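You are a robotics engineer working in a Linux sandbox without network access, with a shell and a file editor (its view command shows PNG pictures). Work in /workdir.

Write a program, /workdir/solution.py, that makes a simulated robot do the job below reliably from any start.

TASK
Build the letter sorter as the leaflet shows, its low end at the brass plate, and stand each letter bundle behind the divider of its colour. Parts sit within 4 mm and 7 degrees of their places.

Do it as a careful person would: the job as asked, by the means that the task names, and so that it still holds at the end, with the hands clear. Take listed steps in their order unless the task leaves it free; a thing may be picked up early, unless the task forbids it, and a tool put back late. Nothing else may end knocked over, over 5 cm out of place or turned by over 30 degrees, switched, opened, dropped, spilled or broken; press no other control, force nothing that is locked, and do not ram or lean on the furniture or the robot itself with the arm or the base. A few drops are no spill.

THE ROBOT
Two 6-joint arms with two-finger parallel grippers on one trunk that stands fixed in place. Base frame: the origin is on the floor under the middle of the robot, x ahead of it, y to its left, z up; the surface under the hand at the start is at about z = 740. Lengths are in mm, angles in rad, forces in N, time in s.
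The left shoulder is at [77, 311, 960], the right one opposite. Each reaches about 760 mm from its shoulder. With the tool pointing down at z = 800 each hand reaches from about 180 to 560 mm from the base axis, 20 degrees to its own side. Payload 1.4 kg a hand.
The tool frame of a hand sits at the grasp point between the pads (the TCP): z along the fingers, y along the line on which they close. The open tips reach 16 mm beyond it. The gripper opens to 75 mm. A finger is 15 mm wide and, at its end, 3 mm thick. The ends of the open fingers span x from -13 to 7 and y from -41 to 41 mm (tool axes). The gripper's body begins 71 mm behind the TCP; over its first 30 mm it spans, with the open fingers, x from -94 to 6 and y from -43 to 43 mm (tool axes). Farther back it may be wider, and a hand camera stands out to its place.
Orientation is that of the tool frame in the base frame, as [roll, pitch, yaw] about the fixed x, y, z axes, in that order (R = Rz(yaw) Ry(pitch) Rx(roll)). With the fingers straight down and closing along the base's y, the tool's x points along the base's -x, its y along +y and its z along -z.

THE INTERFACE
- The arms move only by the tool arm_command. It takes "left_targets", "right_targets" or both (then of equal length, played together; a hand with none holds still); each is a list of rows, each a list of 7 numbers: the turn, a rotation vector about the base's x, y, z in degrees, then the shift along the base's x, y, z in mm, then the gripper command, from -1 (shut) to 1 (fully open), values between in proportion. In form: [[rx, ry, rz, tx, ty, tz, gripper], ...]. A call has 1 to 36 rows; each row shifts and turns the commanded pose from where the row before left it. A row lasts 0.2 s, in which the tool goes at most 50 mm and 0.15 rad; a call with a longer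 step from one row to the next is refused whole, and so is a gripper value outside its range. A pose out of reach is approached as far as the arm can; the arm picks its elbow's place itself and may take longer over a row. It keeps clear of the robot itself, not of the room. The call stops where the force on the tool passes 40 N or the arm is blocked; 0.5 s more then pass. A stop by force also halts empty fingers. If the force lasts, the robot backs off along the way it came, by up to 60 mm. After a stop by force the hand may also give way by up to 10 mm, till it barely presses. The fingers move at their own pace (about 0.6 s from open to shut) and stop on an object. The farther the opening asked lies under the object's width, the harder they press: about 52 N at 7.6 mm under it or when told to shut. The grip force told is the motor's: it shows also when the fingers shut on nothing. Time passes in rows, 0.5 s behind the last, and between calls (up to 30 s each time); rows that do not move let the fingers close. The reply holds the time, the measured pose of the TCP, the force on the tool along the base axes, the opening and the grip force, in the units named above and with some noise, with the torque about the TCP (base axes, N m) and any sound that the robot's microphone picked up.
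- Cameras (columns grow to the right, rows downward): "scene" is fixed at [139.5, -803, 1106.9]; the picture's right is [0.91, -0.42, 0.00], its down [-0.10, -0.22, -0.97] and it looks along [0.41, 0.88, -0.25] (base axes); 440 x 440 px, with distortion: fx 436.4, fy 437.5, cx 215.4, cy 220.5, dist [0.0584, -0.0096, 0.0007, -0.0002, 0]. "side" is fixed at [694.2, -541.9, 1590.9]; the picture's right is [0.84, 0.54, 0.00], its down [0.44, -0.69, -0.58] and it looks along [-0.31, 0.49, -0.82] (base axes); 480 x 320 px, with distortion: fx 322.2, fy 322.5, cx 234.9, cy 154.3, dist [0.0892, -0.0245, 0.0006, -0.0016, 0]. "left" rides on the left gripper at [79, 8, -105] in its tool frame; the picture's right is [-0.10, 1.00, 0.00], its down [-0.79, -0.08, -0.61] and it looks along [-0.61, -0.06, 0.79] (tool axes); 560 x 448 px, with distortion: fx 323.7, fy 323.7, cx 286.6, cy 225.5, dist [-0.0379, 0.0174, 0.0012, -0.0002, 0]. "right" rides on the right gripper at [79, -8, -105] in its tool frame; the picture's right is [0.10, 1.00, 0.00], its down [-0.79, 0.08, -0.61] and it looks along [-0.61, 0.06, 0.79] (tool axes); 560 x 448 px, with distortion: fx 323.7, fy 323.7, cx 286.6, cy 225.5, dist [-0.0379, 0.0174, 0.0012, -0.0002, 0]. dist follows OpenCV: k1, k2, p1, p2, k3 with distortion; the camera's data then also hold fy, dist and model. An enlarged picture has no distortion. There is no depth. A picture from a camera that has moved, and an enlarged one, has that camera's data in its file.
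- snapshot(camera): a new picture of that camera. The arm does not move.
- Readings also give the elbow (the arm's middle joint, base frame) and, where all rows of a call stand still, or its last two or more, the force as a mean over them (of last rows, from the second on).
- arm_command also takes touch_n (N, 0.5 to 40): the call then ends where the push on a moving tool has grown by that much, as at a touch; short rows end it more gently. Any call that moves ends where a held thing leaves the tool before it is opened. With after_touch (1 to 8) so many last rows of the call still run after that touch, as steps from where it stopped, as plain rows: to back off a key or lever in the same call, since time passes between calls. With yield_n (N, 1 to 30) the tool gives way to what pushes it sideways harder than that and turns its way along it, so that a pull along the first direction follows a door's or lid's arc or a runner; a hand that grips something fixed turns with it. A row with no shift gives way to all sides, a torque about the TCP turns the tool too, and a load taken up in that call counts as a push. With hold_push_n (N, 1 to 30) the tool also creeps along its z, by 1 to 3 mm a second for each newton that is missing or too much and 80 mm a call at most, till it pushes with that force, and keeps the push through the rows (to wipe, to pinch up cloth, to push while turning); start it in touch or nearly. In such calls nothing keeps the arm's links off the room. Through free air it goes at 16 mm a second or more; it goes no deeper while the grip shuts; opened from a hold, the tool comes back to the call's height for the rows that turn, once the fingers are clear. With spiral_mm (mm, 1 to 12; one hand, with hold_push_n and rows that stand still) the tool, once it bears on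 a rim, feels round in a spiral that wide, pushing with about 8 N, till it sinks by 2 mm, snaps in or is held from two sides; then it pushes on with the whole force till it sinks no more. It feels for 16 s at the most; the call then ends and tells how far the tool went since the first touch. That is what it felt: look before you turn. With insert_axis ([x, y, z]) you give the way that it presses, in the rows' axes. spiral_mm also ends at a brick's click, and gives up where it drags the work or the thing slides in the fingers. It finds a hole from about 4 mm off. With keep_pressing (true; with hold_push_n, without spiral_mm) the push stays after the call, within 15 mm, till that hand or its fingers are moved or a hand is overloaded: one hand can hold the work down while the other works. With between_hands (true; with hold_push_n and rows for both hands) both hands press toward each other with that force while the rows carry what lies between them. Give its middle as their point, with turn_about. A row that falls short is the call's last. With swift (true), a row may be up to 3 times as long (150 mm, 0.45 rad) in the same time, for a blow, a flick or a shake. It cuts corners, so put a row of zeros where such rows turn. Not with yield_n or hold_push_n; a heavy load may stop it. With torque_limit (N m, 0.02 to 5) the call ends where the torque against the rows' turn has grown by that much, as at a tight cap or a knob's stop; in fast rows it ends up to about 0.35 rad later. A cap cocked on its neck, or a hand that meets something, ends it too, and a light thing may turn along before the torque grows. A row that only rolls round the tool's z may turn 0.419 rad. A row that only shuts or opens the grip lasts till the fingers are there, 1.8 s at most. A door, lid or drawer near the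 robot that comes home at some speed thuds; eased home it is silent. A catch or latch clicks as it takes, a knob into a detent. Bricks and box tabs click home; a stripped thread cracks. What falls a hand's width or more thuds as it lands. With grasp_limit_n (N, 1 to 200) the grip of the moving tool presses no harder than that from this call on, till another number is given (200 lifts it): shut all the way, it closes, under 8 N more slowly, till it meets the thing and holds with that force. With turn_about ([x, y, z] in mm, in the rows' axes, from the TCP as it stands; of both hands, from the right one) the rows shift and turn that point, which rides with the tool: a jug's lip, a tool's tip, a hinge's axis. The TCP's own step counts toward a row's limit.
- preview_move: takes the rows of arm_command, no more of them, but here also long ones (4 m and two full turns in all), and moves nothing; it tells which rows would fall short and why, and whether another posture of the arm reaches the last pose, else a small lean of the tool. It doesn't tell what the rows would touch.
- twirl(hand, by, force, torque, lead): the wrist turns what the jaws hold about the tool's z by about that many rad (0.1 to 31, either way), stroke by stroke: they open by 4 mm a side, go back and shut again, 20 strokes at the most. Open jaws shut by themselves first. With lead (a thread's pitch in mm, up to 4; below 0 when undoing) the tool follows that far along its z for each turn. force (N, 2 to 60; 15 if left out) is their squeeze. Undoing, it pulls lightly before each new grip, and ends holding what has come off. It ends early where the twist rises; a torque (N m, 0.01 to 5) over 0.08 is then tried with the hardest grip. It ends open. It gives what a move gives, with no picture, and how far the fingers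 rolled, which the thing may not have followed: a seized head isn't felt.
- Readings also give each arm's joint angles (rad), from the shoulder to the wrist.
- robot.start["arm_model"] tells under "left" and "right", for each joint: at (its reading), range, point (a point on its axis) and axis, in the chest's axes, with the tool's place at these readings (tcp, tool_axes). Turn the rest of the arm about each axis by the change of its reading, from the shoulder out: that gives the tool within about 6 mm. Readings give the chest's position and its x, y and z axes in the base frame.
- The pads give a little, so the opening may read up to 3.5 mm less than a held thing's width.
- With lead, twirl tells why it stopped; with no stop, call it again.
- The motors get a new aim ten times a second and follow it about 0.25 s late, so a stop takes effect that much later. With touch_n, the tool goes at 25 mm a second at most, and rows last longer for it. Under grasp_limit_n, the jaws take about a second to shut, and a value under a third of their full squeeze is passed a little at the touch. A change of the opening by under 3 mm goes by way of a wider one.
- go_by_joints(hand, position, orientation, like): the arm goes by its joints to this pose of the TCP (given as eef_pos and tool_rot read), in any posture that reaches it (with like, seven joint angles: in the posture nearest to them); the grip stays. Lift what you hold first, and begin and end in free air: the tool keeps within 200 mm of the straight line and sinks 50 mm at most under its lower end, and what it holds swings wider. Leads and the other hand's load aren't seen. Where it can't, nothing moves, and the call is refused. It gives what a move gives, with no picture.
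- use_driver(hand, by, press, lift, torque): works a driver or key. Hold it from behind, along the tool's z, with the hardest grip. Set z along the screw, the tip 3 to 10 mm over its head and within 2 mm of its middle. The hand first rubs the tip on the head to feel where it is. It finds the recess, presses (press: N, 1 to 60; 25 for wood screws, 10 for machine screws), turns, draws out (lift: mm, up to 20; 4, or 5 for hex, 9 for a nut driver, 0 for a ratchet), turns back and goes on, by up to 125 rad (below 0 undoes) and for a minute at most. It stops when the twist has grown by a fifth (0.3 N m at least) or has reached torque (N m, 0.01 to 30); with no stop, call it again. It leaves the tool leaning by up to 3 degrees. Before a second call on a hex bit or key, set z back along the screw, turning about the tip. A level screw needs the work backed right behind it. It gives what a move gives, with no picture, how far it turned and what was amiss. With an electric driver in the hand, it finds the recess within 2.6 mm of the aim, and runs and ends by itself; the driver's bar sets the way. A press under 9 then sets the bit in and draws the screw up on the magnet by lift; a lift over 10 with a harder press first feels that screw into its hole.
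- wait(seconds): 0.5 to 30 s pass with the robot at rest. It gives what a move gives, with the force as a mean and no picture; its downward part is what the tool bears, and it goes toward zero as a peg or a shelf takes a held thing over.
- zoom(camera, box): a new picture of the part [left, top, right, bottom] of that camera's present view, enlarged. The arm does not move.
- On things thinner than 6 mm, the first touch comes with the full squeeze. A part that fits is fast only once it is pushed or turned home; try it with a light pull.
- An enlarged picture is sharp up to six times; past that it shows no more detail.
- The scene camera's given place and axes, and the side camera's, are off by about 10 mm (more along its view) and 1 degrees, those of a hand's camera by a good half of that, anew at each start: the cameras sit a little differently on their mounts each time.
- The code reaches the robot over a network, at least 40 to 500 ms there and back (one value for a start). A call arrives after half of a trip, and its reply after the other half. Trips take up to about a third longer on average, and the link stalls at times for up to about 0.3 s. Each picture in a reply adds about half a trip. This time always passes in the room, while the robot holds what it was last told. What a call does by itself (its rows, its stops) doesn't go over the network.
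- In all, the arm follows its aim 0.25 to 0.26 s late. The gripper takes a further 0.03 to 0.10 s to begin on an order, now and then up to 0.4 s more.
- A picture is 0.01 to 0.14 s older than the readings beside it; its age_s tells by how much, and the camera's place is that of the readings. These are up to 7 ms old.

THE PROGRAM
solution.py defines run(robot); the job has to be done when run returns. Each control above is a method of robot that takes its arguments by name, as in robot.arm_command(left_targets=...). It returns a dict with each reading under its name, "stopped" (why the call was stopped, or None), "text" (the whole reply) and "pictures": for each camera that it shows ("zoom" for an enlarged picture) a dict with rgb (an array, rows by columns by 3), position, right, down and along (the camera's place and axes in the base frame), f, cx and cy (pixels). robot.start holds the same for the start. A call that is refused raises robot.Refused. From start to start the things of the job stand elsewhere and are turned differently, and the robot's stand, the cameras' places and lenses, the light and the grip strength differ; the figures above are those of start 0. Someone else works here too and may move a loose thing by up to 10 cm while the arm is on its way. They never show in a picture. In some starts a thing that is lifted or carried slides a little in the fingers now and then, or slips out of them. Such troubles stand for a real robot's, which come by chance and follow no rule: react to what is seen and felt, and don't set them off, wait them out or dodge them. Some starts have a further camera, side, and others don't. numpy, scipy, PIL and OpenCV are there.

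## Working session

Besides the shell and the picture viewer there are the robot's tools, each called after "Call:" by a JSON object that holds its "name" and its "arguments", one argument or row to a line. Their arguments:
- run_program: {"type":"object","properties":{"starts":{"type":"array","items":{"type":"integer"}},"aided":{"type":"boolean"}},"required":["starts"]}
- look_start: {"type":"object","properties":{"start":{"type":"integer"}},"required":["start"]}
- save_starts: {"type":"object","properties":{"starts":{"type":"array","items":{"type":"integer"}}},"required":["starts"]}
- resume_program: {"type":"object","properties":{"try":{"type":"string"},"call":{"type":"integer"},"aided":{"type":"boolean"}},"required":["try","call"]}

Start 0 reads:
t: 0.0
left_eef_pos: [259.2, 465.3, 963.0]
left_tool_rot: [3.129, -0.002, -3.14]
left_ft_force: [-0.9, -0.4, 1.0]
left_ft_torque: [0.01, -0.01, -0.01]
left_gripper_width: 75.0
left_gripper_force: 0.0
left_joint angles: [-0.592, 0.08, 0.0, 1.81, 1.246, 1.581, -0.59]
left_elbow: [93.9, 324.0, 1220.9]
right_eef_pos: [303.3, -140.0, 963.8]
right_tool_rot: [3.138, 0.002, -3.14]
right_ft_force: [-0.2, 0.2, 1.1]
right_ft_torque: [0.02, -0.06, 0.01]
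right_gripper_width: 74.9
right_gripper_force: 0.0
right_joint angles: [0.506, 0.215, 0.0, 1.651, 1.272, 1.567, 0.504]
right_elbow: [126.7, -261.6, 1218.4]
chest position: [-0.1, 0.1, 960.0]
chest axes: [[1.0, -0.0004, 0.0], [0.0004, 1.0, 0.0], [0.0, 0.0, 1.0]]
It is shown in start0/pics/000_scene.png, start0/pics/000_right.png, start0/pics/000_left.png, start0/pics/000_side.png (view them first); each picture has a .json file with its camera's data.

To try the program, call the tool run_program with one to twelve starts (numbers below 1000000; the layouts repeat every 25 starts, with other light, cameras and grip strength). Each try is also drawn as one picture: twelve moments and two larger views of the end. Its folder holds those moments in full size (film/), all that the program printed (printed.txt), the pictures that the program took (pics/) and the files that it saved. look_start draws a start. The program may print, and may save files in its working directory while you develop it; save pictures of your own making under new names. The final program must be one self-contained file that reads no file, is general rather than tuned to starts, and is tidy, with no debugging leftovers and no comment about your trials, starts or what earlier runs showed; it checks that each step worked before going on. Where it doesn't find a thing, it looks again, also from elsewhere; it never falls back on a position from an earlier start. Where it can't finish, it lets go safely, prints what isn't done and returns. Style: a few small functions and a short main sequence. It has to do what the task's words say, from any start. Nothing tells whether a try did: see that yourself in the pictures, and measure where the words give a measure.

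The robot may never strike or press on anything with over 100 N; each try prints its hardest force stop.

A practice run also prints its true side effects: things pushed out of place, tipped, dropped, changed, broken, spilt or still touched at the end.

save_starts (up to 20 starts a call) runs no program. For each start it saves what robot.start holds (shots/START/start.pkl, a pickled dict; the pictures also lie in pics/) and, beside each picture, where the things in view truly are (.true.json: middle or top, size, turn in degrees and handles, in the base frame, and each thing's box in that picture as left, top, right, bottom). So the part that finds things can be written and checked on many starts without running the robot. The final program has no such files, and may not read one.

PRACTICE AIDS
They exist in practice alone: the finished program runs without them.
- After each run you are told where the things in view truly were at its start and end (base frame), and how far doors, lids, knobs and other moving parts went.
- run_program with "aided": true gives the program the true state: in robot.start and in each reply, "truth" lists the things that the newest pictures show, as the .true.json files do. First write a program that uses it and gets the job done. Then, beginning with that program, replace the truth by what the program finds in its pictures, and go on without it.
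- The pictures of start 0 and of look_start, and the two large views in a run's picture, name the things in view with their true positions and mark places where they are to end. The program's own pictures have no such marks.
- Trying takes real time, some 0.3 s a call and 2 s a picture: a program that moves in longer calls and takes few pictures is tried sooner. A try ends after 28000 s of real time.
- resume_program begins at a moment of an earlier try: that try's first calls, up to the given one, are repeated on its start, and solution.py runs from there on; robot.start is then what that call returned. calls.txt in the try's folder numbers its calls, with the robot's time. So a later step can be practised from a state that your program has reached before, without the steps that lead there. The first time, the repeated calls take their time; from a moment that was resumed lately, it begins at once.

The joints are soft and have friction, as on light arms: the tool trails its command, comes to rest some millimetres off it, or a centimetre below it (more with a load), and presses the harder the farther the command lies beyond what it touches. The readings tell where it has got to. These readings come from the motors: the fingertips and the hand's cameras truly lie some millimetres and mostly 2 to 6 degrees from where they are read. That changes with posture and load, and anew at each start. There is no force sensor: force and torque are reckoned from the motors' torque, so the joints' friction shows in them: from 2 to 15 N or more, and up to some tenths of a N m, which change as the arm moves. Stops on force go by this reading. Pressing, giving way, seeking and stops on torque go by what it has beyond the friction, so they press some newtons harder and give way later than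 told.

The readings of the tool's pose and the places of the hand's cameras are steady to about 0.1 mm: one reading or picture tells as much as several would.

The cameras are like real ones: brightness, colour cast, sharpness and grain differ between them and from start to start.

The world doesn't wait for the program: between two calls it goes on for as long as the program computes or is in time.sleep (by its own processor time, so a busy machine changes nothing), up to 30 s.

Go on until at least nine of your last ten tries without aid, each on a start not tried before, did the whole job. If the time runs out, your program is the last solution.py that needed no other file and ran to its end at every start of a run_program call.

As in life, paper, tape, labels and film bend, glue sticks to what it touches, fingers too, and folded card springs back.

```bash
cd /workdir; ls -laR . | head -50; nproc; free -g; python3 -c "import cv2, scipy, numpy; print(cv2.__version__, scipy.__version__, numpy.__version__)"; pip list 2>/dev/null | head -80
```

```text
.:
total 16
drwxr-xr-x  4 agent agent 4096 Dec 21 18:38 .
drwxr-xr-x 22 root  root  4096 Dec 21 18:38 ..
drwxr-xr-x  2 agent agent 4096 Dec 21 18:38 pics
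drwxr-xr-x  3 agent agent 4096 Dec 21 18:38 start0

./pics:
total 8
drwxr-xr-x 2 agent agent 4096 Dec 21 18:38 .
drwxr-xr-x 4 agent agent 4096 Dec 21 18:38 ..

./start0:
total 12
drwxr-xr-x 3 agent agent 4096 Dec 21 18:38 .
drwxr-xr-x 4 agent agent 4096 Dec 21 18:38 ..
drwxr-xr-x 2 agent agent 4096 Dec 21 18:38 pics

./start0/pics:
total 1100
drwxr-xr-x 2 agent agent   4096 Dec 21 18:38 .
drwxr-xr-x 3 agent agent   4096 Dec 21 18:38 ..
-rw-r--r-- 1 agent agent    276 Jan  1  1970 000_left.json
-rw-r--r-- 1 agent agent 275587 Jan  1  1970 000_left.png
-rw-r--r-- 1 agent agent    275 Jan  1  1970 000_right.json
-rw-r--r-- 1 agent agent 303887 Jan  1  1970 000_right.png
-rw-r--r-- 1 agent agent    275 Jan  1  1970 000_scene.json
-rw-r--r-- 1 agent agent 267284 Jan  1  1970 000_scene.png
-rw-r--r-- 1 agent agent    274 Jan  1  1970 000_side.json
-rw-r--r-- 1 agent agent 243529 Jan  1  1970 000_side.png
2
               total        used        free      shared  buff/cache   available
Mem:               3           0           3           0           0           3
Swap:              0           0           0
4.12.0 1.16.1 2.3.5
```

View /workdir/start0/pics/000_scene.png

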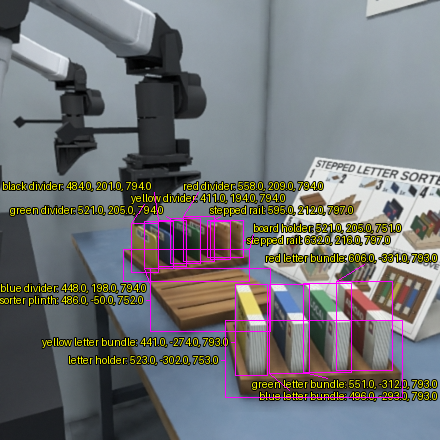

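View /workdir/start0/pics/000_right.png

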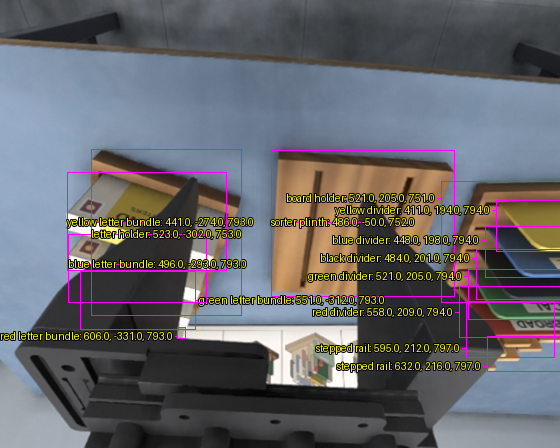

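View /workdir/start0/pics/000_left.png

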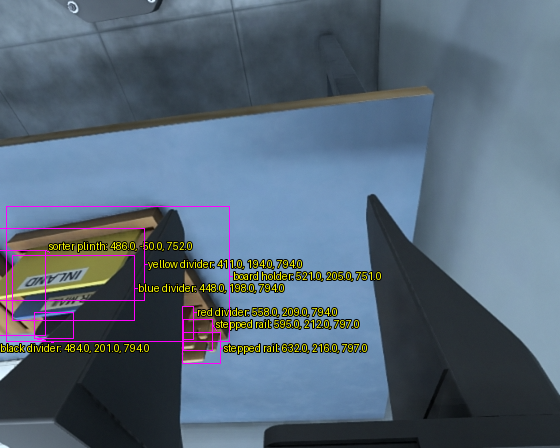

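View /workdir/start0/pics/000_side.png

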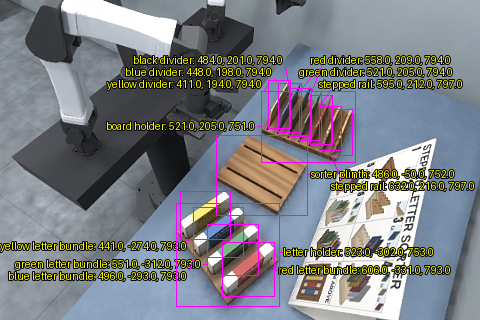

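Call:
{"name": "save_starts", "arguments": {
  "starts": [0,1,2,3,4,5,6,7,8,9,10,11,12,13,14,15,16,17,18,19]
}}

```text
shots/0: start.pkl, pics/000_scene.true.json, pics/000_right.true.json, pics/000_left.true.json, pics/000_side.true.json
shots/1: start.pkl, pics/000_scene.true.json, pics/000_right.true.json, pics/000_left.true.json, pics/000_side.true.json
shots/2: start.pkl, pics/000_scene.true.json, pics/000_right.true.json, pics/000_left.true.json, pics/000_side.true.json
shots/3: start.pkl, pics/000_scene.true.json, pics/000_right.true.json, pics/000_left.true.json, pics/000_side.true.json
shots/4: start.pkl, pics/000_scene.true.json, pics/000_right.true.json, pics/000_left.true.json, pics/000_side.true.json
shots/5: start.pkl, pics/000_scene.true.json, pics/000_right.true.json, pics/000_left.true.json, pics/000_side.true.json
shots/6: start.pkl, pics/000_scene.true.json, pics/000_right.true.json, pics/000_left.true.json, pics/000_side.true.json
shots/7: start.pkl, pics/000_scene.true.json, pics/000_right.true.json, pics/000_left.true.json, pics/000_side.true.json
shots/8: start.pkl, pics/000_scene.true.json, pics/000_right.true.json, pics/000_left.true.json, pics/000_side.true.json
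shots/9: start.pkl, pics/000_scene.true.json, pics/000_right.true.json, pics/000_left.true.json, pics/000_side.true.json
shots/10: start.pkl, pics/000_scene.true.json, pics/000_right.true.json, pics/000_left.true.json, pics/000_side.true.json
shots/11: start.pkl, pics/000_scene.true.json, pics/000_right.true.json, pics/000_left.true.json, pics/000_side.true.json
shots/12: start.pkl, pics/000_scene.true.json, pics/000_right.true.json, pics/000_left.true.json, pics/000_side.true.json
shots/13: start.pkl, pics/000_scene.true.json, pics/000_right.true.json, pics/000_left.true.json, pics/000_side.true.json
shots/14: start.pkl, pics/000_scene.true.json, pics/000_right.true.json, pics/000_left.true.json, pics/000_side.true.json
shots/15: start.pkl, pics/000_scene.true.json, pics/000_right.true.json, pics/000_left.true.json, pics/000_side.true.json
shots/16: start.pkl, pics/000_scene.true.json, pics/000_right.true.json, pics/000_left.true.json, pics/000_side.true.json
shots/17: start.pkl, pics/000_scene.true.json, pics/000_right.true.json, pics/000_left.true.json, pics/000_side.true.json
shots/18: start.pkl, pics/000_scene.true.json, pics/000_right.true.json, pics/000_left.true.json, pics/000_side.true.json
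shots/19: start.pkl, pics/000_scene.true.json, pics/000_right.true.json, pics/000_left.true.json, pics/000_side.true.json
```

```bash
cd /workdir; cat start0/pics/*.json; python3 -m pip list 2>/dev/null | head -50; python3 --version; which gcc g++ cc
```

```text
{"position": [180.7, 471.0, 1068.7], "right": [0.0955, 0.9954, 0.0126], "down": [0.7894, -0.0834, 0.6083], "along": [0.6065, -0.0482, -0.7936], "f": 323.7, "cx": 286.6, "cy": 225.5, "fy": 323.7, "dist": [-0.0379, 0.0174, 0.0012, -0.0002, 0], "model": "radial", "age_s": 0.042}{"position": [225.1, -148.5, 1068.5], "right": [-0.0994, 0.9951, 0.0046], "down": [0.7869, 0.0758, 0.6124], "along": [0.609, 0.0646, -0.7906], "f": 323.7, "cx": 286.6, "cy": 225.5, "fy": 323.7, "dist": [-0.0379, 0.0174, 0.0012, -0.0002, 0], "model": "radial", "age_s": 0.028}{"position": [139.5, -803.0, 1106.9], "right": [0.906, -0.4232, 0.0], "down": [-0.1038, -0.2222, -0.9695], "along": [0.4103, 0.8784, -0.2453], "f": 436.4, "cx": 215.4, "cy": 220.5, "fy": 437.5, "dist": [0.0584, -0.0096, 0.0007, -0.0002, 0], "model": "radial", "age_s": 0.036}{"position": [694.2, -541.9, 1590.9], "right": [0.8426, 0.5385, 0.0], "down": [0.4393, -0.6873, -0.5784], "along": [-0.3115, 0.4874, -0.8157], "f": 322.2, "cx": 234.9, "cy": 154.3, "fy": 322.5, "dist": [0.0892, -0.0245, 0.0006, -0.0016, 0], "model": "radial", "age_s": 0.04}Python 3.13.15which: no gcc in (/usr/local/sbin:/usr/local/bin:/usr/sbin:/usr/bin:/sbin:/bin)
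which: no g++ in (/usr/local/sbin:/usr/local/bin:/usr/sbin:/usr/bin:/sbin:/bin)
which: no cc in (/usr/local/sbin:/usr/local/bin:/usr/sbin:/usr/bin:/sbin:/bin)
```

Call:
{"name": "save_starts", "arguments": {
  "starts": [20,21,22,23,24]
}}

```text
shots/20: start.pkl, pics/000_scene.true.json, pics/000_right.true.json, pics/000_left.true.json, pics/000_side.true.json
shots/21: start.pkl, pics/000_scene.true.json, pics/000_right.true.json, pics/000_left.true.json, pics/000_side.true.json
shots/22: start.pkl, pics/000_scene.true.json, pics/000_right.true.json, pics/000_left.true.json, pics/000_side.true.json
shots/23: start.pkl, pics/000_scene.true.json, pics/000_right.true.json, pics/000_left.true.json, pics/000_side.true.json
shots/24: start.pkl, pics/000_scene.true.json, pics/000_right.true.json, pics/000_left.true.json, pics/000_side.true.json
```

```bash
cd /workdir; ls shots/0 shots/0/pics; cat shots/0/pics/000_side.true.json; python3 -c "
import pickle
d=pickle.load(open('shots/0/start.pkl','rb'))
for k,v in d.items():
    if k=='pictures':
        for c,p in v.items():
            print(c,{a:(b.shape if hasattr(b,'shape') and a=='rgb' else b) for a,b in p.items()})
    else: print(k,repr(v))
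"
```

```text
shots/0:
pics
start.pkl

shots/0/pics:
000_left.json
000_left.png
000_left.true.json
000_right.json
000_right.png
000_right.true.json
000_scene.json
000_scene.png
000_scene.true.json
000_side.json
000_side.png
000_side.true.json
{"time_s": 0.0, "things": [{"name": "sorter plinth", "centre": [486.0, -50.0, 752.0], "size": [190.0, 212.0, 24.0], "yaw": 90.0, "tilt": 0, "foot_top_z": [740.0, 764.0], "box": [216, 135, 307, 215]}, {"name": "stepped rail", "centre": [595.0, 212.0, 797.0], "size": [188.0, 6.0, 98.0], "yaw": -84.0, "tilt": 0, "foot_top_z": [748.0, 846.0], "box": [319, 106, 341, 150]}, {"name": "stepped rail", "centre": [632.0, 216.0, 797.0], "size": [188.0, 6.0, 98.0], "yaw": -84.0, "tilt": 0, "foot_top_z": [748.0, 846.0], "box": [331, 109, 352, 155]}, {"name": "green divider", "centre": [521.0, 205.0, 794.0], "size": [160.0, 4.0, 92.0], "yaw": -84.0, "tilt": 0, "foot_top_z": [748.0, 840.0], "box": [299, 91, 321, 140]}, {"name": "yellow divider", "centre": [411.0, 194.0, 794.0], "size": [160.0, 4.0, 92.0], "yaw": -84.0, "tilt": 0, "foot_top_z": [748.0, 840.0], "box": [268, 80, 290, 128]}, {"name": "red divider", "centre": [558.0, 209.0, 794.0], "size": [160.0, 4.0, 92.0], "yaw": -84.0, "tilt": 0, "foot_top_z": [748.0, 840.0], "box": [310, 95, 332, 144]}, {"name": "blue divider", "centre": [448.0, 198.0, 794.0], "size": [160.0, 4.0, 92.0], "yaw": -84.0, "tilt": 0, "foot_top_z": [748.0, 840.0], "box": [278, 83, 301, 132]}, {"name": "black divider", "centre": [484.0, 201.0, 794.0], "size": [160.0, 4.0, 92.0], "yaw": -84.0, "tilt": 0, "foot_top_z": [748.0, 840.0], "box": [289, 88, 311, 136]}, {"name": "green letter bundle", "centre": [551.0, -312.0, 793.0], "size": [140.0, 22.0, 90.0], "yaw": -109.0, "tilt": 0, "foot_top_z": [748.0, 838.0], "box": [207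, 224, 258, 275]}, {"name": "yellow letter bundle", "centre": [441.0, -274.0, 793.0], "size": [140.0, 22.0, 90.0], "yaw": -109.0, "tilt": 0, "foot_top_z": [748.0, 838.0], "box": [180, 191, 230, 239]}, {"name": "red letter bundle", "centre": [606.0, -331.0, 793.0], "size": [140.0, 22.0, 90.0], "yaw": -109.0, "tilt": 0, "foot_top_z": [748.0, 838.0], "box": [222, 242, 274, 296]}, {"name": "blue letter bundle", "centre": [496.0, -293.0, 793.0], "size": [140.0, 22.0, 90.0], "yaw": -109.0, "tilt": 0, "foot_top_z": [748.0, 838.0], "box": [193, 207, 243, 257]}, {"name": "letter holder", "centre": [523.0, -302.0, 753.0], "size": [164.0, 224.0, 26.0], "yaw": -109.0, "tilt": 0, "foot_top_z": [740.0, 766.0], "box": [176, 203, 279, 306]}, {"name": "board holder", "centre": [521.0, 205.0, 751.0], "size": [206.0, 256.0, 22.0], "yaw": -84.0, "tilt": 0, "foot_top_z": [740.0, 762.0], "box": [261, 91, 355, 162]}]}stopped None
text 't: 0.0\nleft_eef_pos: [259.2, 465.3, 963.0]\nleft_tool_rot: [3.129, -0.002, -3.14]\nleft_ft_force: [-0.9, -0.4, 1.0]\nleft_ft_torque: [0.01, -0.01, -0.01]\nleft_gripper_width: 75.0\nleft_gripper_force: 0.0\nleft_joint angles: [-0.592, 0.08, 0.0, 1.81, 1.246, 1.581, -0.59]\nleft_elbow: [93.9, 324.0, 1220.9]\nright_eef_pos: [303.3, -140.0, 963.8]\nright_tool_rot: [3.138, 0.002, -3.14]\nright_ft_force: [-0.2, 0.2, 1.1]\nright_ft_torque: [0.02, -0.06, 0.01]\nright_gripper_width: 74.9\nright_gripper_force: 0.0\nright_joint angles: [0.506, 0.215, 0.0, 1.651, 1.272, 1.567, 0.504]\nright_elbow: [126.7, -261.6, 1218.4]\nchest position: [-0.1, 0.1, 960.0]\nchest axes: [[1.0, -0.0004, 0.0], [0.0004, 1.0, 0.0], [0.0, 0.0, 1.0]]'
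t 0.0
left_eef_pos [259.2, 465.3, 963.0]
left_tool_rot [3.129, -0.002, -3.14]
left_ft_force [-0.9, -0.4, 1.0]
left_ft_torque [0.01, -0.01, -0.01]
left_gripper_width 75.0
left_gripper_force 0.0
left_joint angles [-0.592, 0.08, 0.0, 1.81, 1.246, 1.581, -0.59]
left_elbow [93.9, 324.0, 1220.9]
right_eef_pos [303.3, -140.0, 963.8]
right_tool_rot [3.138, 0.002, -3.14]
right_ft_force [-0.2, 0.2, 1.1]
right_ft_torque [0.02, -0.06, 0.01]
right_gripper_width 74.9
right_gripper_force 0.0
right_joint angles [0.506, 0.215, 0.0, 1.651, 1.272, 1.567, 0.504]
right_elbow [126.7, -261.6, 1218.4]
chest position [-0.1, 0.1, 960.0]
chest axes [[1.0, -0.0004, 0.0], [0.0004, 1.0, 0.0], [0.0, 0.0, 1.0]]
scene {'position': array([ 139.5, -803. , 1106.9]), 'right': array([ 0.906 , -0.4232,  0.    ]), 'down': array([-0.1038, -0.2222, -0.9695]), 'along': array([ 0.4103,  0.8784, -0.2453]), 'f': 436.4, 'cx': 215.4, 'cy': 220.5, 'fy': 437.5, 'dist': array([ 0.0584, -0.0096,  0.0007, -0.0002,  0.    ]), 'model': 'radial', 'age_s': 0.036, 'rgb': (440, 440, 3)}
right {'position': array([ 225.1, -148.5, 1068.5]), 'right': array([-0.0994,  0.9951,  0.0046]), 'down': array([0.7869, 0.0758, 0.6124]), 'along': array([ 0.609 ,  0.0646, -0.7906]), 'f': 323.7, 'cx': 286.6, 'cy': 225.5, 'fy': 323.7, 'dist': array([-0.0379,  0.0174,  0.0012, -0.0002,  0.    ]), 'model': 'radial', 'age_s': 0.028, 'rgb': (448, 560, 3)}
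left {'position': array([ 180.7,  471. , 1068.7]), 'right': array([0.0955, 0.9954, 0.0126]), 'down': array([ 0.7894, -0.0834,  0.6083]), 'along': array([ 0.6065, -0.0482, -0.7936]), 'f': 323.7, 'cx': 286.6, 'cy': 225.5, 'fy': 323.7, 'dist': array([-0.0379,  0.0174,  0.0012, -0.0002,  0.    ]), 'model': 'radial', 'age_s': 0.042, 'rgb': (448, 560, 3)}
side {'position': array([ 694.2, -541.9, 1590.9]), 'right': array([0.8426, 0.5385, 0.    ]), 'down': array([ 0.4393, -0.6873, -0.5784]), 'along': array([-0.3115,  0.4874, -0.8157]), 'f': 322.2, 'cx': 234.9, 'cy': 154.3, 'fy': 322.5, 'dist': array([ 0.0892, -0.0245,  0.0006, -0.0016,  0.    ]), 'model': 'radial', 'age_s': 0.04, 'rgb': (320, 480, 3)}
arm_model {'left': {'at': [-0.59236, 0.08029, 0.0, 1.80921, 1.24669, 1.58162, -0.58992], 'range': [[-2.58309, 3.01942], [-1.53589, 2.05949], [0.0, 0.0], [0.03491, 3.05433], [-1.53589, 1.53589], [0.03491, 3.10669], [-2.05949, 2.05949]], 'point': [[60.0, 300.0, -40.9], [76.6, 311.1, 0.0], [76.6, 311.1, 0.0], [94.2, 323.0, 263.2], [302.8, 463.4, 243.3], [335.9, 485.6, 169.6], [303.0, 464.0, 134.1]], 'axis': [[0.0, 0.0, -1.0], [-0.5583, 0.8296, 0.0], [0.0, 0.0, 0.0], [-0.5583, 0.8296, 0.0], [-0.5583, 0.8296, 0.0], [0.8296, 0.5583, 0.0053], [0.0017, -0.0119, 0.9999]], 'slides': [False, False, False, False, False, False, False], 'tcp': [258.8, 465.5, 3.1], 'tool_axes': [[-1.0, -0.0025, 0.0016], [-0.0025, 0.9999, 0.0119], [-0.0017, 0.0119, -0.9999]]}, 'right': {'at': [0.50702, 0.21485, 0.0, 1.65073, 1.27252, 1.56783, 0.50475], 'range': [[-2.58309, 3.01942], [-1.53589, 2.05949], [0.0, 0.0], [0.03491, 3.05433], [-1.53589, 1.53589], [0.03491, 3.10669], [-2.05949, 2.05949]], 'point': [[60.0, -300.0, -40.9], [77.5, -290.3, 0.0], [77.5, -290.3, 0.0], [126.7, -262.9, 257.9], [346.9, -140.7, 244.2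], [381.6, -121.4, 170.3], [347.1, -140.4, 134.9]], 'axis': [[0.0, 0.0, 1.0], [-0.4855, 0.8742, 0.0], [0.0, 0.0, 0.0], [-0.4855, 0.8742, 0.0], [-0.4855, 0.8742, 0.0], [-0.8742, -0.4855, -0.0034], [0.0016, 0.0043, -1.0]], 'slides': [False, False, False, False, False, False, False], 'tcp': [303.3, -139.9, 3.8], 'tool_axes': [[-1.0, -0.0022, -0.0016], [-0.0022, 1.0, 0.0043], [0.0016, 0.0043, -1.0]]}}
```

```bash
cd /workdir; mkdir -p dev; python3 -c "
import pickle,json,glob,numpy as np,cv2
for s in range(25):
    d=pickle.load(open(f'shots/{s}/start.pkl','rb'))
    T={}
    for f in glob.glob(f'shots/{s}/pics/*.true.json'):
        for t in json.load(open(f))['things']:
            T[(t['name'],tuple(t['centre']))]=t
    print('==',s,list(d['pictures']),d['left_eef_pos'],d['right_eef_pos'],d['chest position'], d['pictures']['scene']['position'])
    for k in sorted(T,key=lambda k:(k[0].split()[-1],k[1])):
        t=T[k]; print('  ',t['name'],t['centre'],t['size'],t['yaw'],t['foot_top_z'])
" > dev/truth.txt; head -130 dev/truth.txt; grep == dev/truth.txt
```

```text
== 0 ['scene', 'right', 'left', 'side'] [259.2, 465.3, 963.0] [303.3, -140.0, 963.8] [-0.1, 0.1, 960.0] [ 139.5 -803.  1106.9]
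   yellow letter bundle [441.0, -274.0, 793.0] [140.0, 22.0, 90.0] -109.0 [748.0, 838.0]
   blue letter bundle [496.0, -293.0, 793.0] [140.0, 22.0, 90.0] -109.0 [748.0, 838.0]
   green letter bundle [551.0, -312.0, 793.0] [140.0, 22.0, 90.0] -109.0 [748.0, 838.0]
   red letter bundle [606.0, -331.0, 793.0] [140.0, 22.0, 90.0] -109.0 [748.0, 838.0]
   yellow divider [411.0, 194.0, 794.0] [160.0, 4.0, 92.0] -84.0 [748.0, 840.0]
   blue divider [448.0, 198.0, 794.0] [160.0, 4.0, 92.0] -84.0 [748.0, 840.0]
   black divider [484.0, 201.0, 794.0] [160.0, 4.0, 92.0] -84.0 [748.0, 840.0]
   green divider [521.0, 205.0, 794.0] [160.0, 4.0, 92.0] -84.0 [748.0, 840.0]
   red divider [558.0, 209.0, 794.0] [160.0, 4.0, 92.0] -84.0 [748.0, 840.0]
   board holder [521.0, 205.0, 751.0] [206.0, 256.0, 22.0] -84.0 [740.0, 762.0]
   letter holder [523.0, -302.0, 753.0] [164.0, 224.0, 26.0] -109.0 [740.0, 766.0]
   sorter plinth [486.0, -50.0, 752.0] [190.0, 212.0, 24.0] 90.0 [740.0, 764.0]
   stepped rail [595.0, 212.0, 797.0] [188.0, 6.0, 98.0] -84.0 [748.0, 846.0]
   stepped rail [632.0, 216.0, 797.0] [188.0, 6.0, 98.0] -84.0 [748.0, 846.0]
== 1 ['scene', 'right', 'left', 'side'] [233.1, 494.4, 964.3] [283.1, -426.8, 962.0] [-0.1, 0.1, 960.0] [   7.4 -771.5 1135.2]
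   yellow letter bundle [460.0, -244.0, 793.0] [140.0, 22.0, 90.0] -109.0 [748.0, 838.0]
   blue letter bundle [515.0, -263.0, 793.0] [140.0, 22.0, 90.0] -109.0 [748.0, 838.0]
   green letter bundle [570.0, -282.0, 793.0] [140.0, 22.0, 90.0] -109.0 [748.0, 838.0]
   red letter bundle [625.0, -301.0, 793.0] [140.0, 22.0, 90.0] -109.0 [748.0, 838.0]
   yellow divider [405.0, 318.0, 794.0] [160.0, 4.0, 92.0] -105.0 [748.0, 840.0]
   blue divider [441.0, 308.0, 794.0] [160.0, 4.0, 92.0] -105.0 [748.0, 840.0]
   black divider [477.0, 298.0, 794.0] [160.0, 4.0, 92.0] -105.0 [748.0, 840.0]
   green divider [512.0, 288.0, 794.0] [160.0, 4.0, 92.0] -105.0 [748.0, 840.0]
   red divider [548.0, 279.0, 794.0] [160.0, 4.0, 92.0] -105.0 [748.0, 840.0]
   board holder [512.0, 288.0, 751.0] [206.0, 256.0, 22.0] -105.0 [740.0, 762.0]
   letter holder [542.0, -273.0, 753.0] [164.0, 224.0, 26.0] -109.0 [740.0, 766.0]
   sorter plinth [506.0, 22.0, 752.0] [190.0, 212.0, 24.0] -76.0 [740.0, 764.0]
   stepped rail [584.0, 269.0, 797.0] [188.0, 6.0, 98.0] -105.0 [748.0, 846.0]
   stepped rail [619.0, 259.0, 797.0] [188.0, 6.0, 98.0] -105.0 [748.0, 846.0]
== 2 ['scene', 'right', 'left', 'side'] [275.7, 439.0, 1007.9] [242.6, -481.7, 961.4] [-0.0, 0.1, 959.9] [ 378.2 -909.4 1247.3]
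   yellow letter bundle [463.0, -334.0, 793.0] [140.0, 22.0, 90.0] -86.0 [748.0, 838.0]
   blue letter bundle [520.0, -330.0, 793.0] [140.0, 22.0, 90.0] -86.0 [748.0, 838.0]
   green letter bundle [578.0, -326.0, 793.0] [140.0, 22.0, 90.0] -86.0 [748.0, 838.0]
   red letter bundle [636.0, -321.0, 793.0] [140.0, 22.0, 90.0] -86.0 [748.0, 838.0]
   yellow divider [417.0, 180.0, 794.0] [160.0, 4.0, 92.0] -106.0 [748.0, 840.0]
   blue divider [452.0, 169.0, 794.0] [160.0, 4.0, 92.0] -106.0 [748.0, 840.0]
   black divider [488.0, 159.0, 794.0] [160.0, 4.0, 92.0] -106.0 [748.0, 840.0]
   green divider [523.0, 148.0, 794.0] [160.0, 4.0, 92.0] -106.0 [748.0, 840.0]
   red divider [559.0, 138.0, 794.0] [160.0, 4.0, 92.0] -106.0 [748.0, 840.0]
   letter holder [549.0, -328.0, 753.0] [164.0, 224.0, 26.0] -86.0 [740.0, 766.0]
   sorter plinth [535.0, -122.0, 752.0] [190.0, 212.0, 24.0] -92.0 [740.0, 764.0]
   stepped rail [594.0, 127.0, 797.0] [188.0, 6.0, 98.0] -106.0 [748.0, 846.0]
   stepped rail [630.0, 117.0, 797.0] [188.0, 6.0, 98.0] -106.0 [748.0, 846.0]
== 3 ['scene', 'right', 'left', 'side'] [240.1, 484.0, 963.4] [277.4, -436.1, 962.7] [-0.0, 0.1, 960.1] [ 489.4 -880.1 1173.8]
   yellow letter bundle [421.0, -274.0, 793.0] [140.0, 22.0, 90.0] -82.0 [748.0, 838.0]
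   blue letter bundle [479.0, -266.0, 793.0] [140.0, 22.0, 90.0] -82.0 [748.0, 838.0]
   green letter bundle [536.0, -259.0, 793.0] [140.0, 22.0, 90.0] -82.0 [748.0, 838.0]
   red letter bundle [594.0, -251.0, 793.0] [140.0, 22.0, 90.0] -82.0 [748.0, 838.0]
   yellow divider [397.0, 249.0, 794.0] [160.0, 4.0, 92.0] -67.0 [748.0, 840.0]
   blue divider [431.0, 264.0, 794.0] [160.0, 4.0, 92.0] -67.0 [748.0, 840.0]
   black divider [465.0, 278.0, 794.0] [160.0, 4.0, 92.0] -67.0 [748.0, 840.0]
   green divider [499.0, 293.0, 794.0] [160.0, 4.0, 92.0] -67.0 [748.0, 840.0]
   red divider [533.0, 307.0, 794.0] [160.0, 4.0, 92.0] -67.0 [748.0, 840.0]
   board holder [499.0, 293.0, 751.0] [206.0, 256.0, 22.0] -67.0 [740.0, 762.0]
   letter holder [508.0, -262.0, 753.0] [164.0, 224.0, 26.0] -82.0 [740.0, 766.0]
   sorter plinth [468.0, -5.0, 752.0] [190.0, 212.0, 24.0] -178.0 [740.0, 764.0]
   stepped rail [567.0, 322.0, 797.0] [188.0, 6.0, 98.0] -67.0 [748.0, 846.0]
   stepped rail [601.0, 336.0, 797.0] [188.0, 6.0, 98.0] -67.0 [748.0, 846.0]
== 4 ['scene', 'right', 'left', 'side'] [267.3, 457.6, 961.6] [304.4, -136.5, 962.6] [-0.0, 0.1, 960.0] [ 359.  -855.8 1098.2]
   yellow letter bundle [407.0, -325.0, 793.0] [140.0, 22.0, 90.0] -88.0 [748.0, 838.0]
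   blue letter bundle [465.0, -323.0, 793.0] [140.0, 22.0, 90.0] -88.0 [748.0, 838.0]
   green letter bundle [523.0, -321.0, 793.0] [140.0, 22.0, 90.0] -88.0 [748.0, 838.0]
   red letter bundle [581.0, -318.0, 793.0] [140.0, 22.0, 90.0] -88.0 [748.0, 838.0]
   yellow divider [366.0, 205.0, 794.0] [160.0, 4.0, 92.0] -99.0 [748.0, 840.0]
   blue divider [403.0, 199.0, 794.0] [160.0, 4.0, 92.0] -99.0 [748.0, 840.0]
   black divider [439.0, 193.0, 794.0] [160.0, 4.0, 92.0] -99.0 [748.0, 840.0]
   green divider [476.0, 188.0, 794.0] [160.0, 4.0, 92.0] -99.0 [748.0, 840.0]
   red divider [513.0, 182.0, 794.0] [160.0, 4.0, 92.0] -99.0 [748.0, 840.0]
   board holder [476.0, 188.0, 751.0] [206.0, 256.0, 22.0] -99.0 [740.0, 762.0]
   letter holder [494.0, -322.0, 753.0] [164.0, 224.0, 26.0] -88.0 [740.0, 766.0]
   sorter plinth [503.0, -69.0, 752.0] [190.0, 212.0, 24.0] -85.0 [740.0, 764.0]
   stepped rail [549.0, 176.0, 797.0] [188.0, 6.0, 98.0] -99.0 [748.0, 846.0]
   stepped rail [586.0, 170.0, 797.0] [188.0, 6.0, 98.0] -99.0 [748.0, 846.0]
== 5 ['scene', 'right', 'left', 'side'] [269.4, 447.0, 1003.5] [251.1, -477.3, 964.1] [0.0, 0.0, 959.9] [ 392.  -891.4 1268.7]
   yellow letter bundle [438.0, -320.0, 793.0] [140.0, 22.0, 90.0] -86.0 [748.0, 838.0]
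   blue letter bundle [496.0, -316.0, 793.0] [140.0, 22.0, 90.0] -86.0 [748.0, 838.0]
   green letter bundle [554.0, -312.0, 793.0] [140.0, 22.0, 90.0] -86.0 [748.0, 838.0]
   red letter bundle [612.0, -307.0, 793.0] [140.0, 22.0, 90.0] -86.0 [748.0, 838.0]
   yellow divider [382.0, 200.0, 794.0] [160.0, 4.0, 92.0] -104.0 [748.0, 840.0]
   blue divider [418.0, 192.0, 794.0] [160.0, 4.0, 92.0] -104.0 [748.0, 840.0]
   black divider [454.0, 183.0, 794.0] [160.0, 4.0, 92.0] -104.0 [748.0, 840.0]
   green divider [490.0, 174.0, 794.0] [160.0, 4.0, 92.0] -104.0 [748.0, 840.0]
   red divider [526.0, 165.0, 794.0] [160.0, 4.0, 92.0] -104.0 [748.0, 840.0]
   board holder [490.0, 174.0, 751.0] [206.0, 256.0, 22.0] -104.0 [740.0, 762.0]
   letter holder [525.0, -314.0, 753.0] [164.0, 224.0, 26.0] -86.0 [740.0, 766.0]
   sorter plinth [447.0, -93.0, 752.0] [190.0, 212.0, 24.0] -98.0 [740.0, 764.0]
   stepped rail [562.0, 157.0, 797.0] [188.0, 6.0, 98.0] -104.0 [748.0, 846.0]
   stepped rail [598.0, 148.0, 797.0] [188.0, 6.0, 98.0] -104.0 [748.0, 846.0]
== 6 ['scene', 'right', 'left', 'side'] [265.6, 453.1, 994.8] [300.6, -144.7, 985.1] [0.0, 0.1, 959.9] [ 306.5 -823.1 1179.4]
   yellow letter bundle [380.0, -276.0, 793.0] [140.0, 22.0, 90.0] -107.0 [748.0, 838.0]
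   blue letter bundle [435.0, -293.0, 793.0] [140.0, 22.0, 90.0] -107.0 [748.0, 838.0]
   green letter bundle [491.0, -310.0, 793.0] [140.0, 22.0, 90.0] -107.0 [748.0, 838.0]
   red letter bundle [546.0, -328.0, 793.0] [140.0, 22.0, 90.0] -107.0 [748.0, 838.0]
   yellow divider [422.0, 179.0, 794.0] [160.0, 4.0, 92.0] -97.0 [748.0, 840.0]
   blue divider [459.0, 174.0, 794.0] [160.0, 4.0, 92.0] -97.0 [748.0, 840.0]
   black divider [496.0, 170.0, 794.0] [160.0, 4.0, 92.0] -97.0 [748.0, 840.0]
   green divider [532.0, 165.0, 794.0] [160.0, 4.0, 92.0] -97.0 [748.0, 840.0]
   red divider [569.0, 160.0, 794.0] [160.0, 4.0, 92.0] -97.0 [748.0, 840.0]
   letter holder [463.0, -302.0, 753.0] [164.0, 224.0, 26.0] -107.0 [740.0, 766.0]
   board holder [532.0, 165.0, 751.0] [206.0, 256.0, 22.0] -97.0 [740.0, 762.0]
   sorter plinth [442.0, -72.0, 752.0] [190.0, 212.0, 24.0] -88.0 [740.0, 764.0]
   stepped rail [606.0, 155.0, 797.0] [188.0, 6.0, 98.0] -97.0 [748.0, 846.0]
   stepped rail [642.0, 151.0, 797.0] [188.0, 6.0, 98.0] -97.0 [748.0, 846.0]
== 7 ['scene', 'right', 'left', 'side'] [255.1, 475.1, 962.9] [266.8, -451.0, 1012.0] [-0.1, -0.0, 959.9] [ 454.5 -899.4 1135.6]
   yellow letter bundle [455.0, -252.0, 793.0] [140.0, 22.0, 90.0] -104.0 [748.0, 838.0]
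   blue letter bundle [512.0, -265.0, 793.0] [140.0, 22.0, 90.0] -104.0 [748.0, 838.0]
   green letter bundle [568.0, -279.0, 793.0] [140.0, 22.0, 90.0] -104.0 [748.0, 838.0]
   red letter bundle [624.0, -293.0, 793.0] [140.0, 22.0, 90.0] -104.0 [748.0, 838.0]
   yellow divider [341.0, 206.0, 794.0] [160.0, 4.0, 92.0] -88.0 [748.0, 840.0]
   blue divider [378.0, 207.0, 794.0] [160.0, 4.0, 92.0] -88.0 [748.0, 840.0]
   black divider [415.0, 208.0, 794.0] [160.0, 4.0, 92.0] -88.0 [748.0, 840.0]
   green divider [452.0, 209.0, 794.0] [160.0, 4.0, 92.0] -88.0 [748.0, 840.0]
   red divider [489.0, 210.0, 794.0] [160.0, 4.0, 92.0] -88.0 [748.0, 840.0]
   board holder [452.0, 209.0, 751.0] [206.0, 256.0, 22.0] -88.0 [740.0, 762.0]
   letter holder [540.0, -272.0, 753.0] [164.0, 224.0, 26.0] -104.0 [740.0, 766.0]
   sorter plinth [504.0, -29.0, 752.0] [190.0, 212.0, 24.0] -95.0 [740.0, 764.0]
   stepped rail [526.0, 211.0, 797.0] [188.0, 6.0, 98.0] -88.0 [748.0, 846.0]
   stepped rail [563.0, 212.0, 797.0] [188.0, 6.0, 98.0] -88.0 [748.0, 846.0]
== 8 ['scene', 'right', 'left', 'side'] [241.2, 484.6, 1021.3] [276.9, -436.4, 960.7] [0.0, 0.0, 960.2] [ 471.5 -879.6 1157.9]
   yellow letter bundle [449.0, -263.0, 793.0] [140.0, 22.0, 90.0] -73.0 [748.0, 838.0]
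   blue letter bundle [505.0, -246.0, 793.0] [140.0, 22.0, 90.0] -73.0 [748.0, 838.0]
   green letter bundle [560.0, -229.0, 793.0] [140.0, 22.0, 90.0] -73.0 [748.0, 838.0]
   red letter bundle [616.0, -213.0, 793.0] [140.0, 22.0, 90.0] -73.0 [748.0, 838.0]
   yellow divider [359.0, 274.0, 794.0] [160.0, 4.0, 92.0] -102.0 [748.0, 840.0]
   blue divider [395.0, 266.0, 794.0] [160.0, 4.0, 92.0] -102.0 [748.0, 840.0]
   black divider [431.0, 258.0, 794.0] [160.0, 4.0, 92.0] -102.0 [748.0, 840.0]
   green divider [468.0, 250.0, 794.0] [160.0, 4.0, 92.0] -102.0 [748.0, 840.0]
   red divider [504.0, 243.0, 794.0] [160.0, 4.0, 92.0] -102.0 [748.0, 840.0]
   board holder [468.0, 250.0, 751.0] [206.0, 256.0, 22.0] -102.0 [740.0, 762.0]
== 0 ['scene', 'right', 'left', 'side'] [259.2, 465.3, 963.0] [303.3, -140.0, 963.8] [-0.1, 0.1, 960.0] [ 139.5 -803.  1106.9]
== 1 ['scene', 'right', 'left', 'side'] [233.1, 494.4, 964.3] [283.1, -426.8, 962.0] [-0.1, 0.1, 960.0] [   7.4 -771.5 1135.2]
== 2 ['scene', 'right', 'left', 'side'] [275.7, 439.0, 1007.9] [242.6, -481.7, 961.4] [-0.0, 0.1, 959.9] [ 378.2 -909.4 1247.3]
== 3 ['scene', 'right', 'left', 'side'] [240.1, 484.0, 963.4] [277.4, -436.1, 962.7] [-0.0, 0.1, 960.1] [ 489.4 -880.1 1173.8]
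== 4 ['scene', 'right', 'left', 'side'] [267.3, 457.6, 961.6] [304.4, -136.5, 962.6] [-0.0, 0.1, 960.0] [ 359.  -855.8 1098.2]
== 5 ['scene', 'right', 'left', 'side'] [269.4, 447.0, 1003.5] [251.1, -477.3, 964.1] [0.0, 0.0, 959.9] [ 392.  -891.4 1268.7]
== 6 ['scene', 'right', 'left', 'side'] [265.6, 453.1, 994.8] [300.6, -144.7, 985.1] [0.0, 0.1, 959.9] [ 306.5 -823.1 1179.4]
== 7 ['scene', 'right', 'left', 'side'] [255.1, 475.1, 962.9] [266.8, -451.0, 1012.0] [-0.1, -0.0, 959.9] [ 454.5 -899.4 1135.6]
== 8 ['scene', 'right', 'left', 'side'] [241.2, 484.6, 1021.3] [276.9, -436.4, 960.7] [0.0, 0.0, 960.2] [ 471.5 -879.6 1157.9]
== 9 ['scene', 'right', 'left', 'side'] [271.4, 453.0, 989.5] [311.7, -120.0, 962.9] [-0.0, 0.1, 959.9] [  115.7 -1577.9  1166.9]
== 10 ['scene', 'right', 'left', 'side'] [309.8, 245.8, 990.3] [319.5, -93.2, 964.0] [-0.0, 0.2, 959.9] [ -729.1 -1124.2  1415.3]
== 11 ['scene', 'right', 'left', 'side'] [250.7, 476.7, 964.5] [269.7, -448.3, 999.1] [0.0, 0.2, 960.0] [ -136.8 -1541.2  1247.1]
== 12 ['scene', 'right', 'left', 'side'] [260.6, 460.3, 963.0] [302.0, -143.1, 963.5] [0.1, -0.0, 960.0] [  147.9 -1158.4  1189.4]
== 13 ['scene', 'right', 'left', 'side'] [247.5, 477.1, 962.7] [322.2, -88.3, 963.7] [-0.1, -0.2, 960.2] [   -1.8 -1442.2  1477.8]
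== 14 ['scene', 'right', 'left', 'side'] [324.3, 226.9, 1005.1] [276.1, -435.9, 961.1] [-0.2, 0.0, 960.1] [ 878.3 -700.7 1263.5]
== 15 ['scene', 'right', 'left', 'side'] [268.3, 454.6, 961.6] [302.0, -143.1, 962.6] [0.2, 0.0, 960.0] [  90.7 -789.3 1146.5]
== 16 ['scene', 'right', 'left', 'side'] [262.7, 462.8, 989.1] [304.4, -137.1, 963.7] [-0.1, 0.1, 959.8] [  15.6 -757.9 1114.6]
== 17 ['scene', 'right', 'left', 'side'] [266.9, 458.7, 959.9] [256.4, -472.5, 962.6] [0.1, 0.3, 960.0] [ 652.  -846.1 1271.5]
== 18 ['scene', 'right', 'left', 'side'] [257.2, 465.5, 963.6] [313.1, -118.7, 963.9] [0.0, -0.0, 960.1] [ -651.1 -1047.7  1582.8]
== 19 ['scene', 'right', 'left', 'side'] [278.0, 439.5, 961.3] [337.3, -204.5, 963.2] [-0.1, 0.1, 960.0] [  163.2 -1224.4  1139.2]
== 20 ['scene', 'right', 'left', 'side'] [235.7, 487.3, 962.1] [280.2, -432.5, 961.8] [0.1, 0.1, 960.3] [  658.7 -1141.9  1435.6]
== 21 ['scene', 'right', 'left', 'side'] [352.8, 177.2, 963.7] [256.6, -462.7, 989.9] [0.1, -0.1, 960.2] [ 567.8 -882.6 1290.7]
== 22 ['scene', 'right', 'left', 'side'] [250.5, 473.7, 963.0] [312.1, -119.2, 964.0] [-0.0, -0.0, 960.0] [   44.1 -1074.2  1295.5]
== 23 ['scene', 'right', 'left', 'side'] [258.7, 464.6, 962.6] [310.1, -126.3, 963.9] [-0.1, -0.0, 960.0] [-1117.1 -1293.9  1558.4]
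== 24 ['scene', 'right', 'left', 'side'] [263.3, 455.7, 1007.6] [257.8, -468.4, 997.7] [0.1, -0.2, 960.0] [ 438.2 -870.6 1307.6]
```

```bash
cd /workdir; python3 -c "
import pickle,numpy as np,cv2
for cam,n,w in (('scene',4,440),('side',4,480)):
  for b in range(2):
    ims=[]
    for s in range(b*12,b*12+12):
        d=pickle.load(open(f'shots/{s}/start.pkl','rb'))
        if cam in d['pictures']:
            im=d['pictures'][cam]['rgb'][...,::-1].copy()
        else: im=np.zeros_like(ims[0])
        cv2.putText(im,str(s),(5,20),0,0.7,(0,255,255),2)
        ims.append(im)
    cv2.imwrite(f'dev/m_{cam}{b}.png',np.vstack([np.hstack(ims[i*4:i*4+4]) for i in range(3)]))
"
```

```text
(no output)
```

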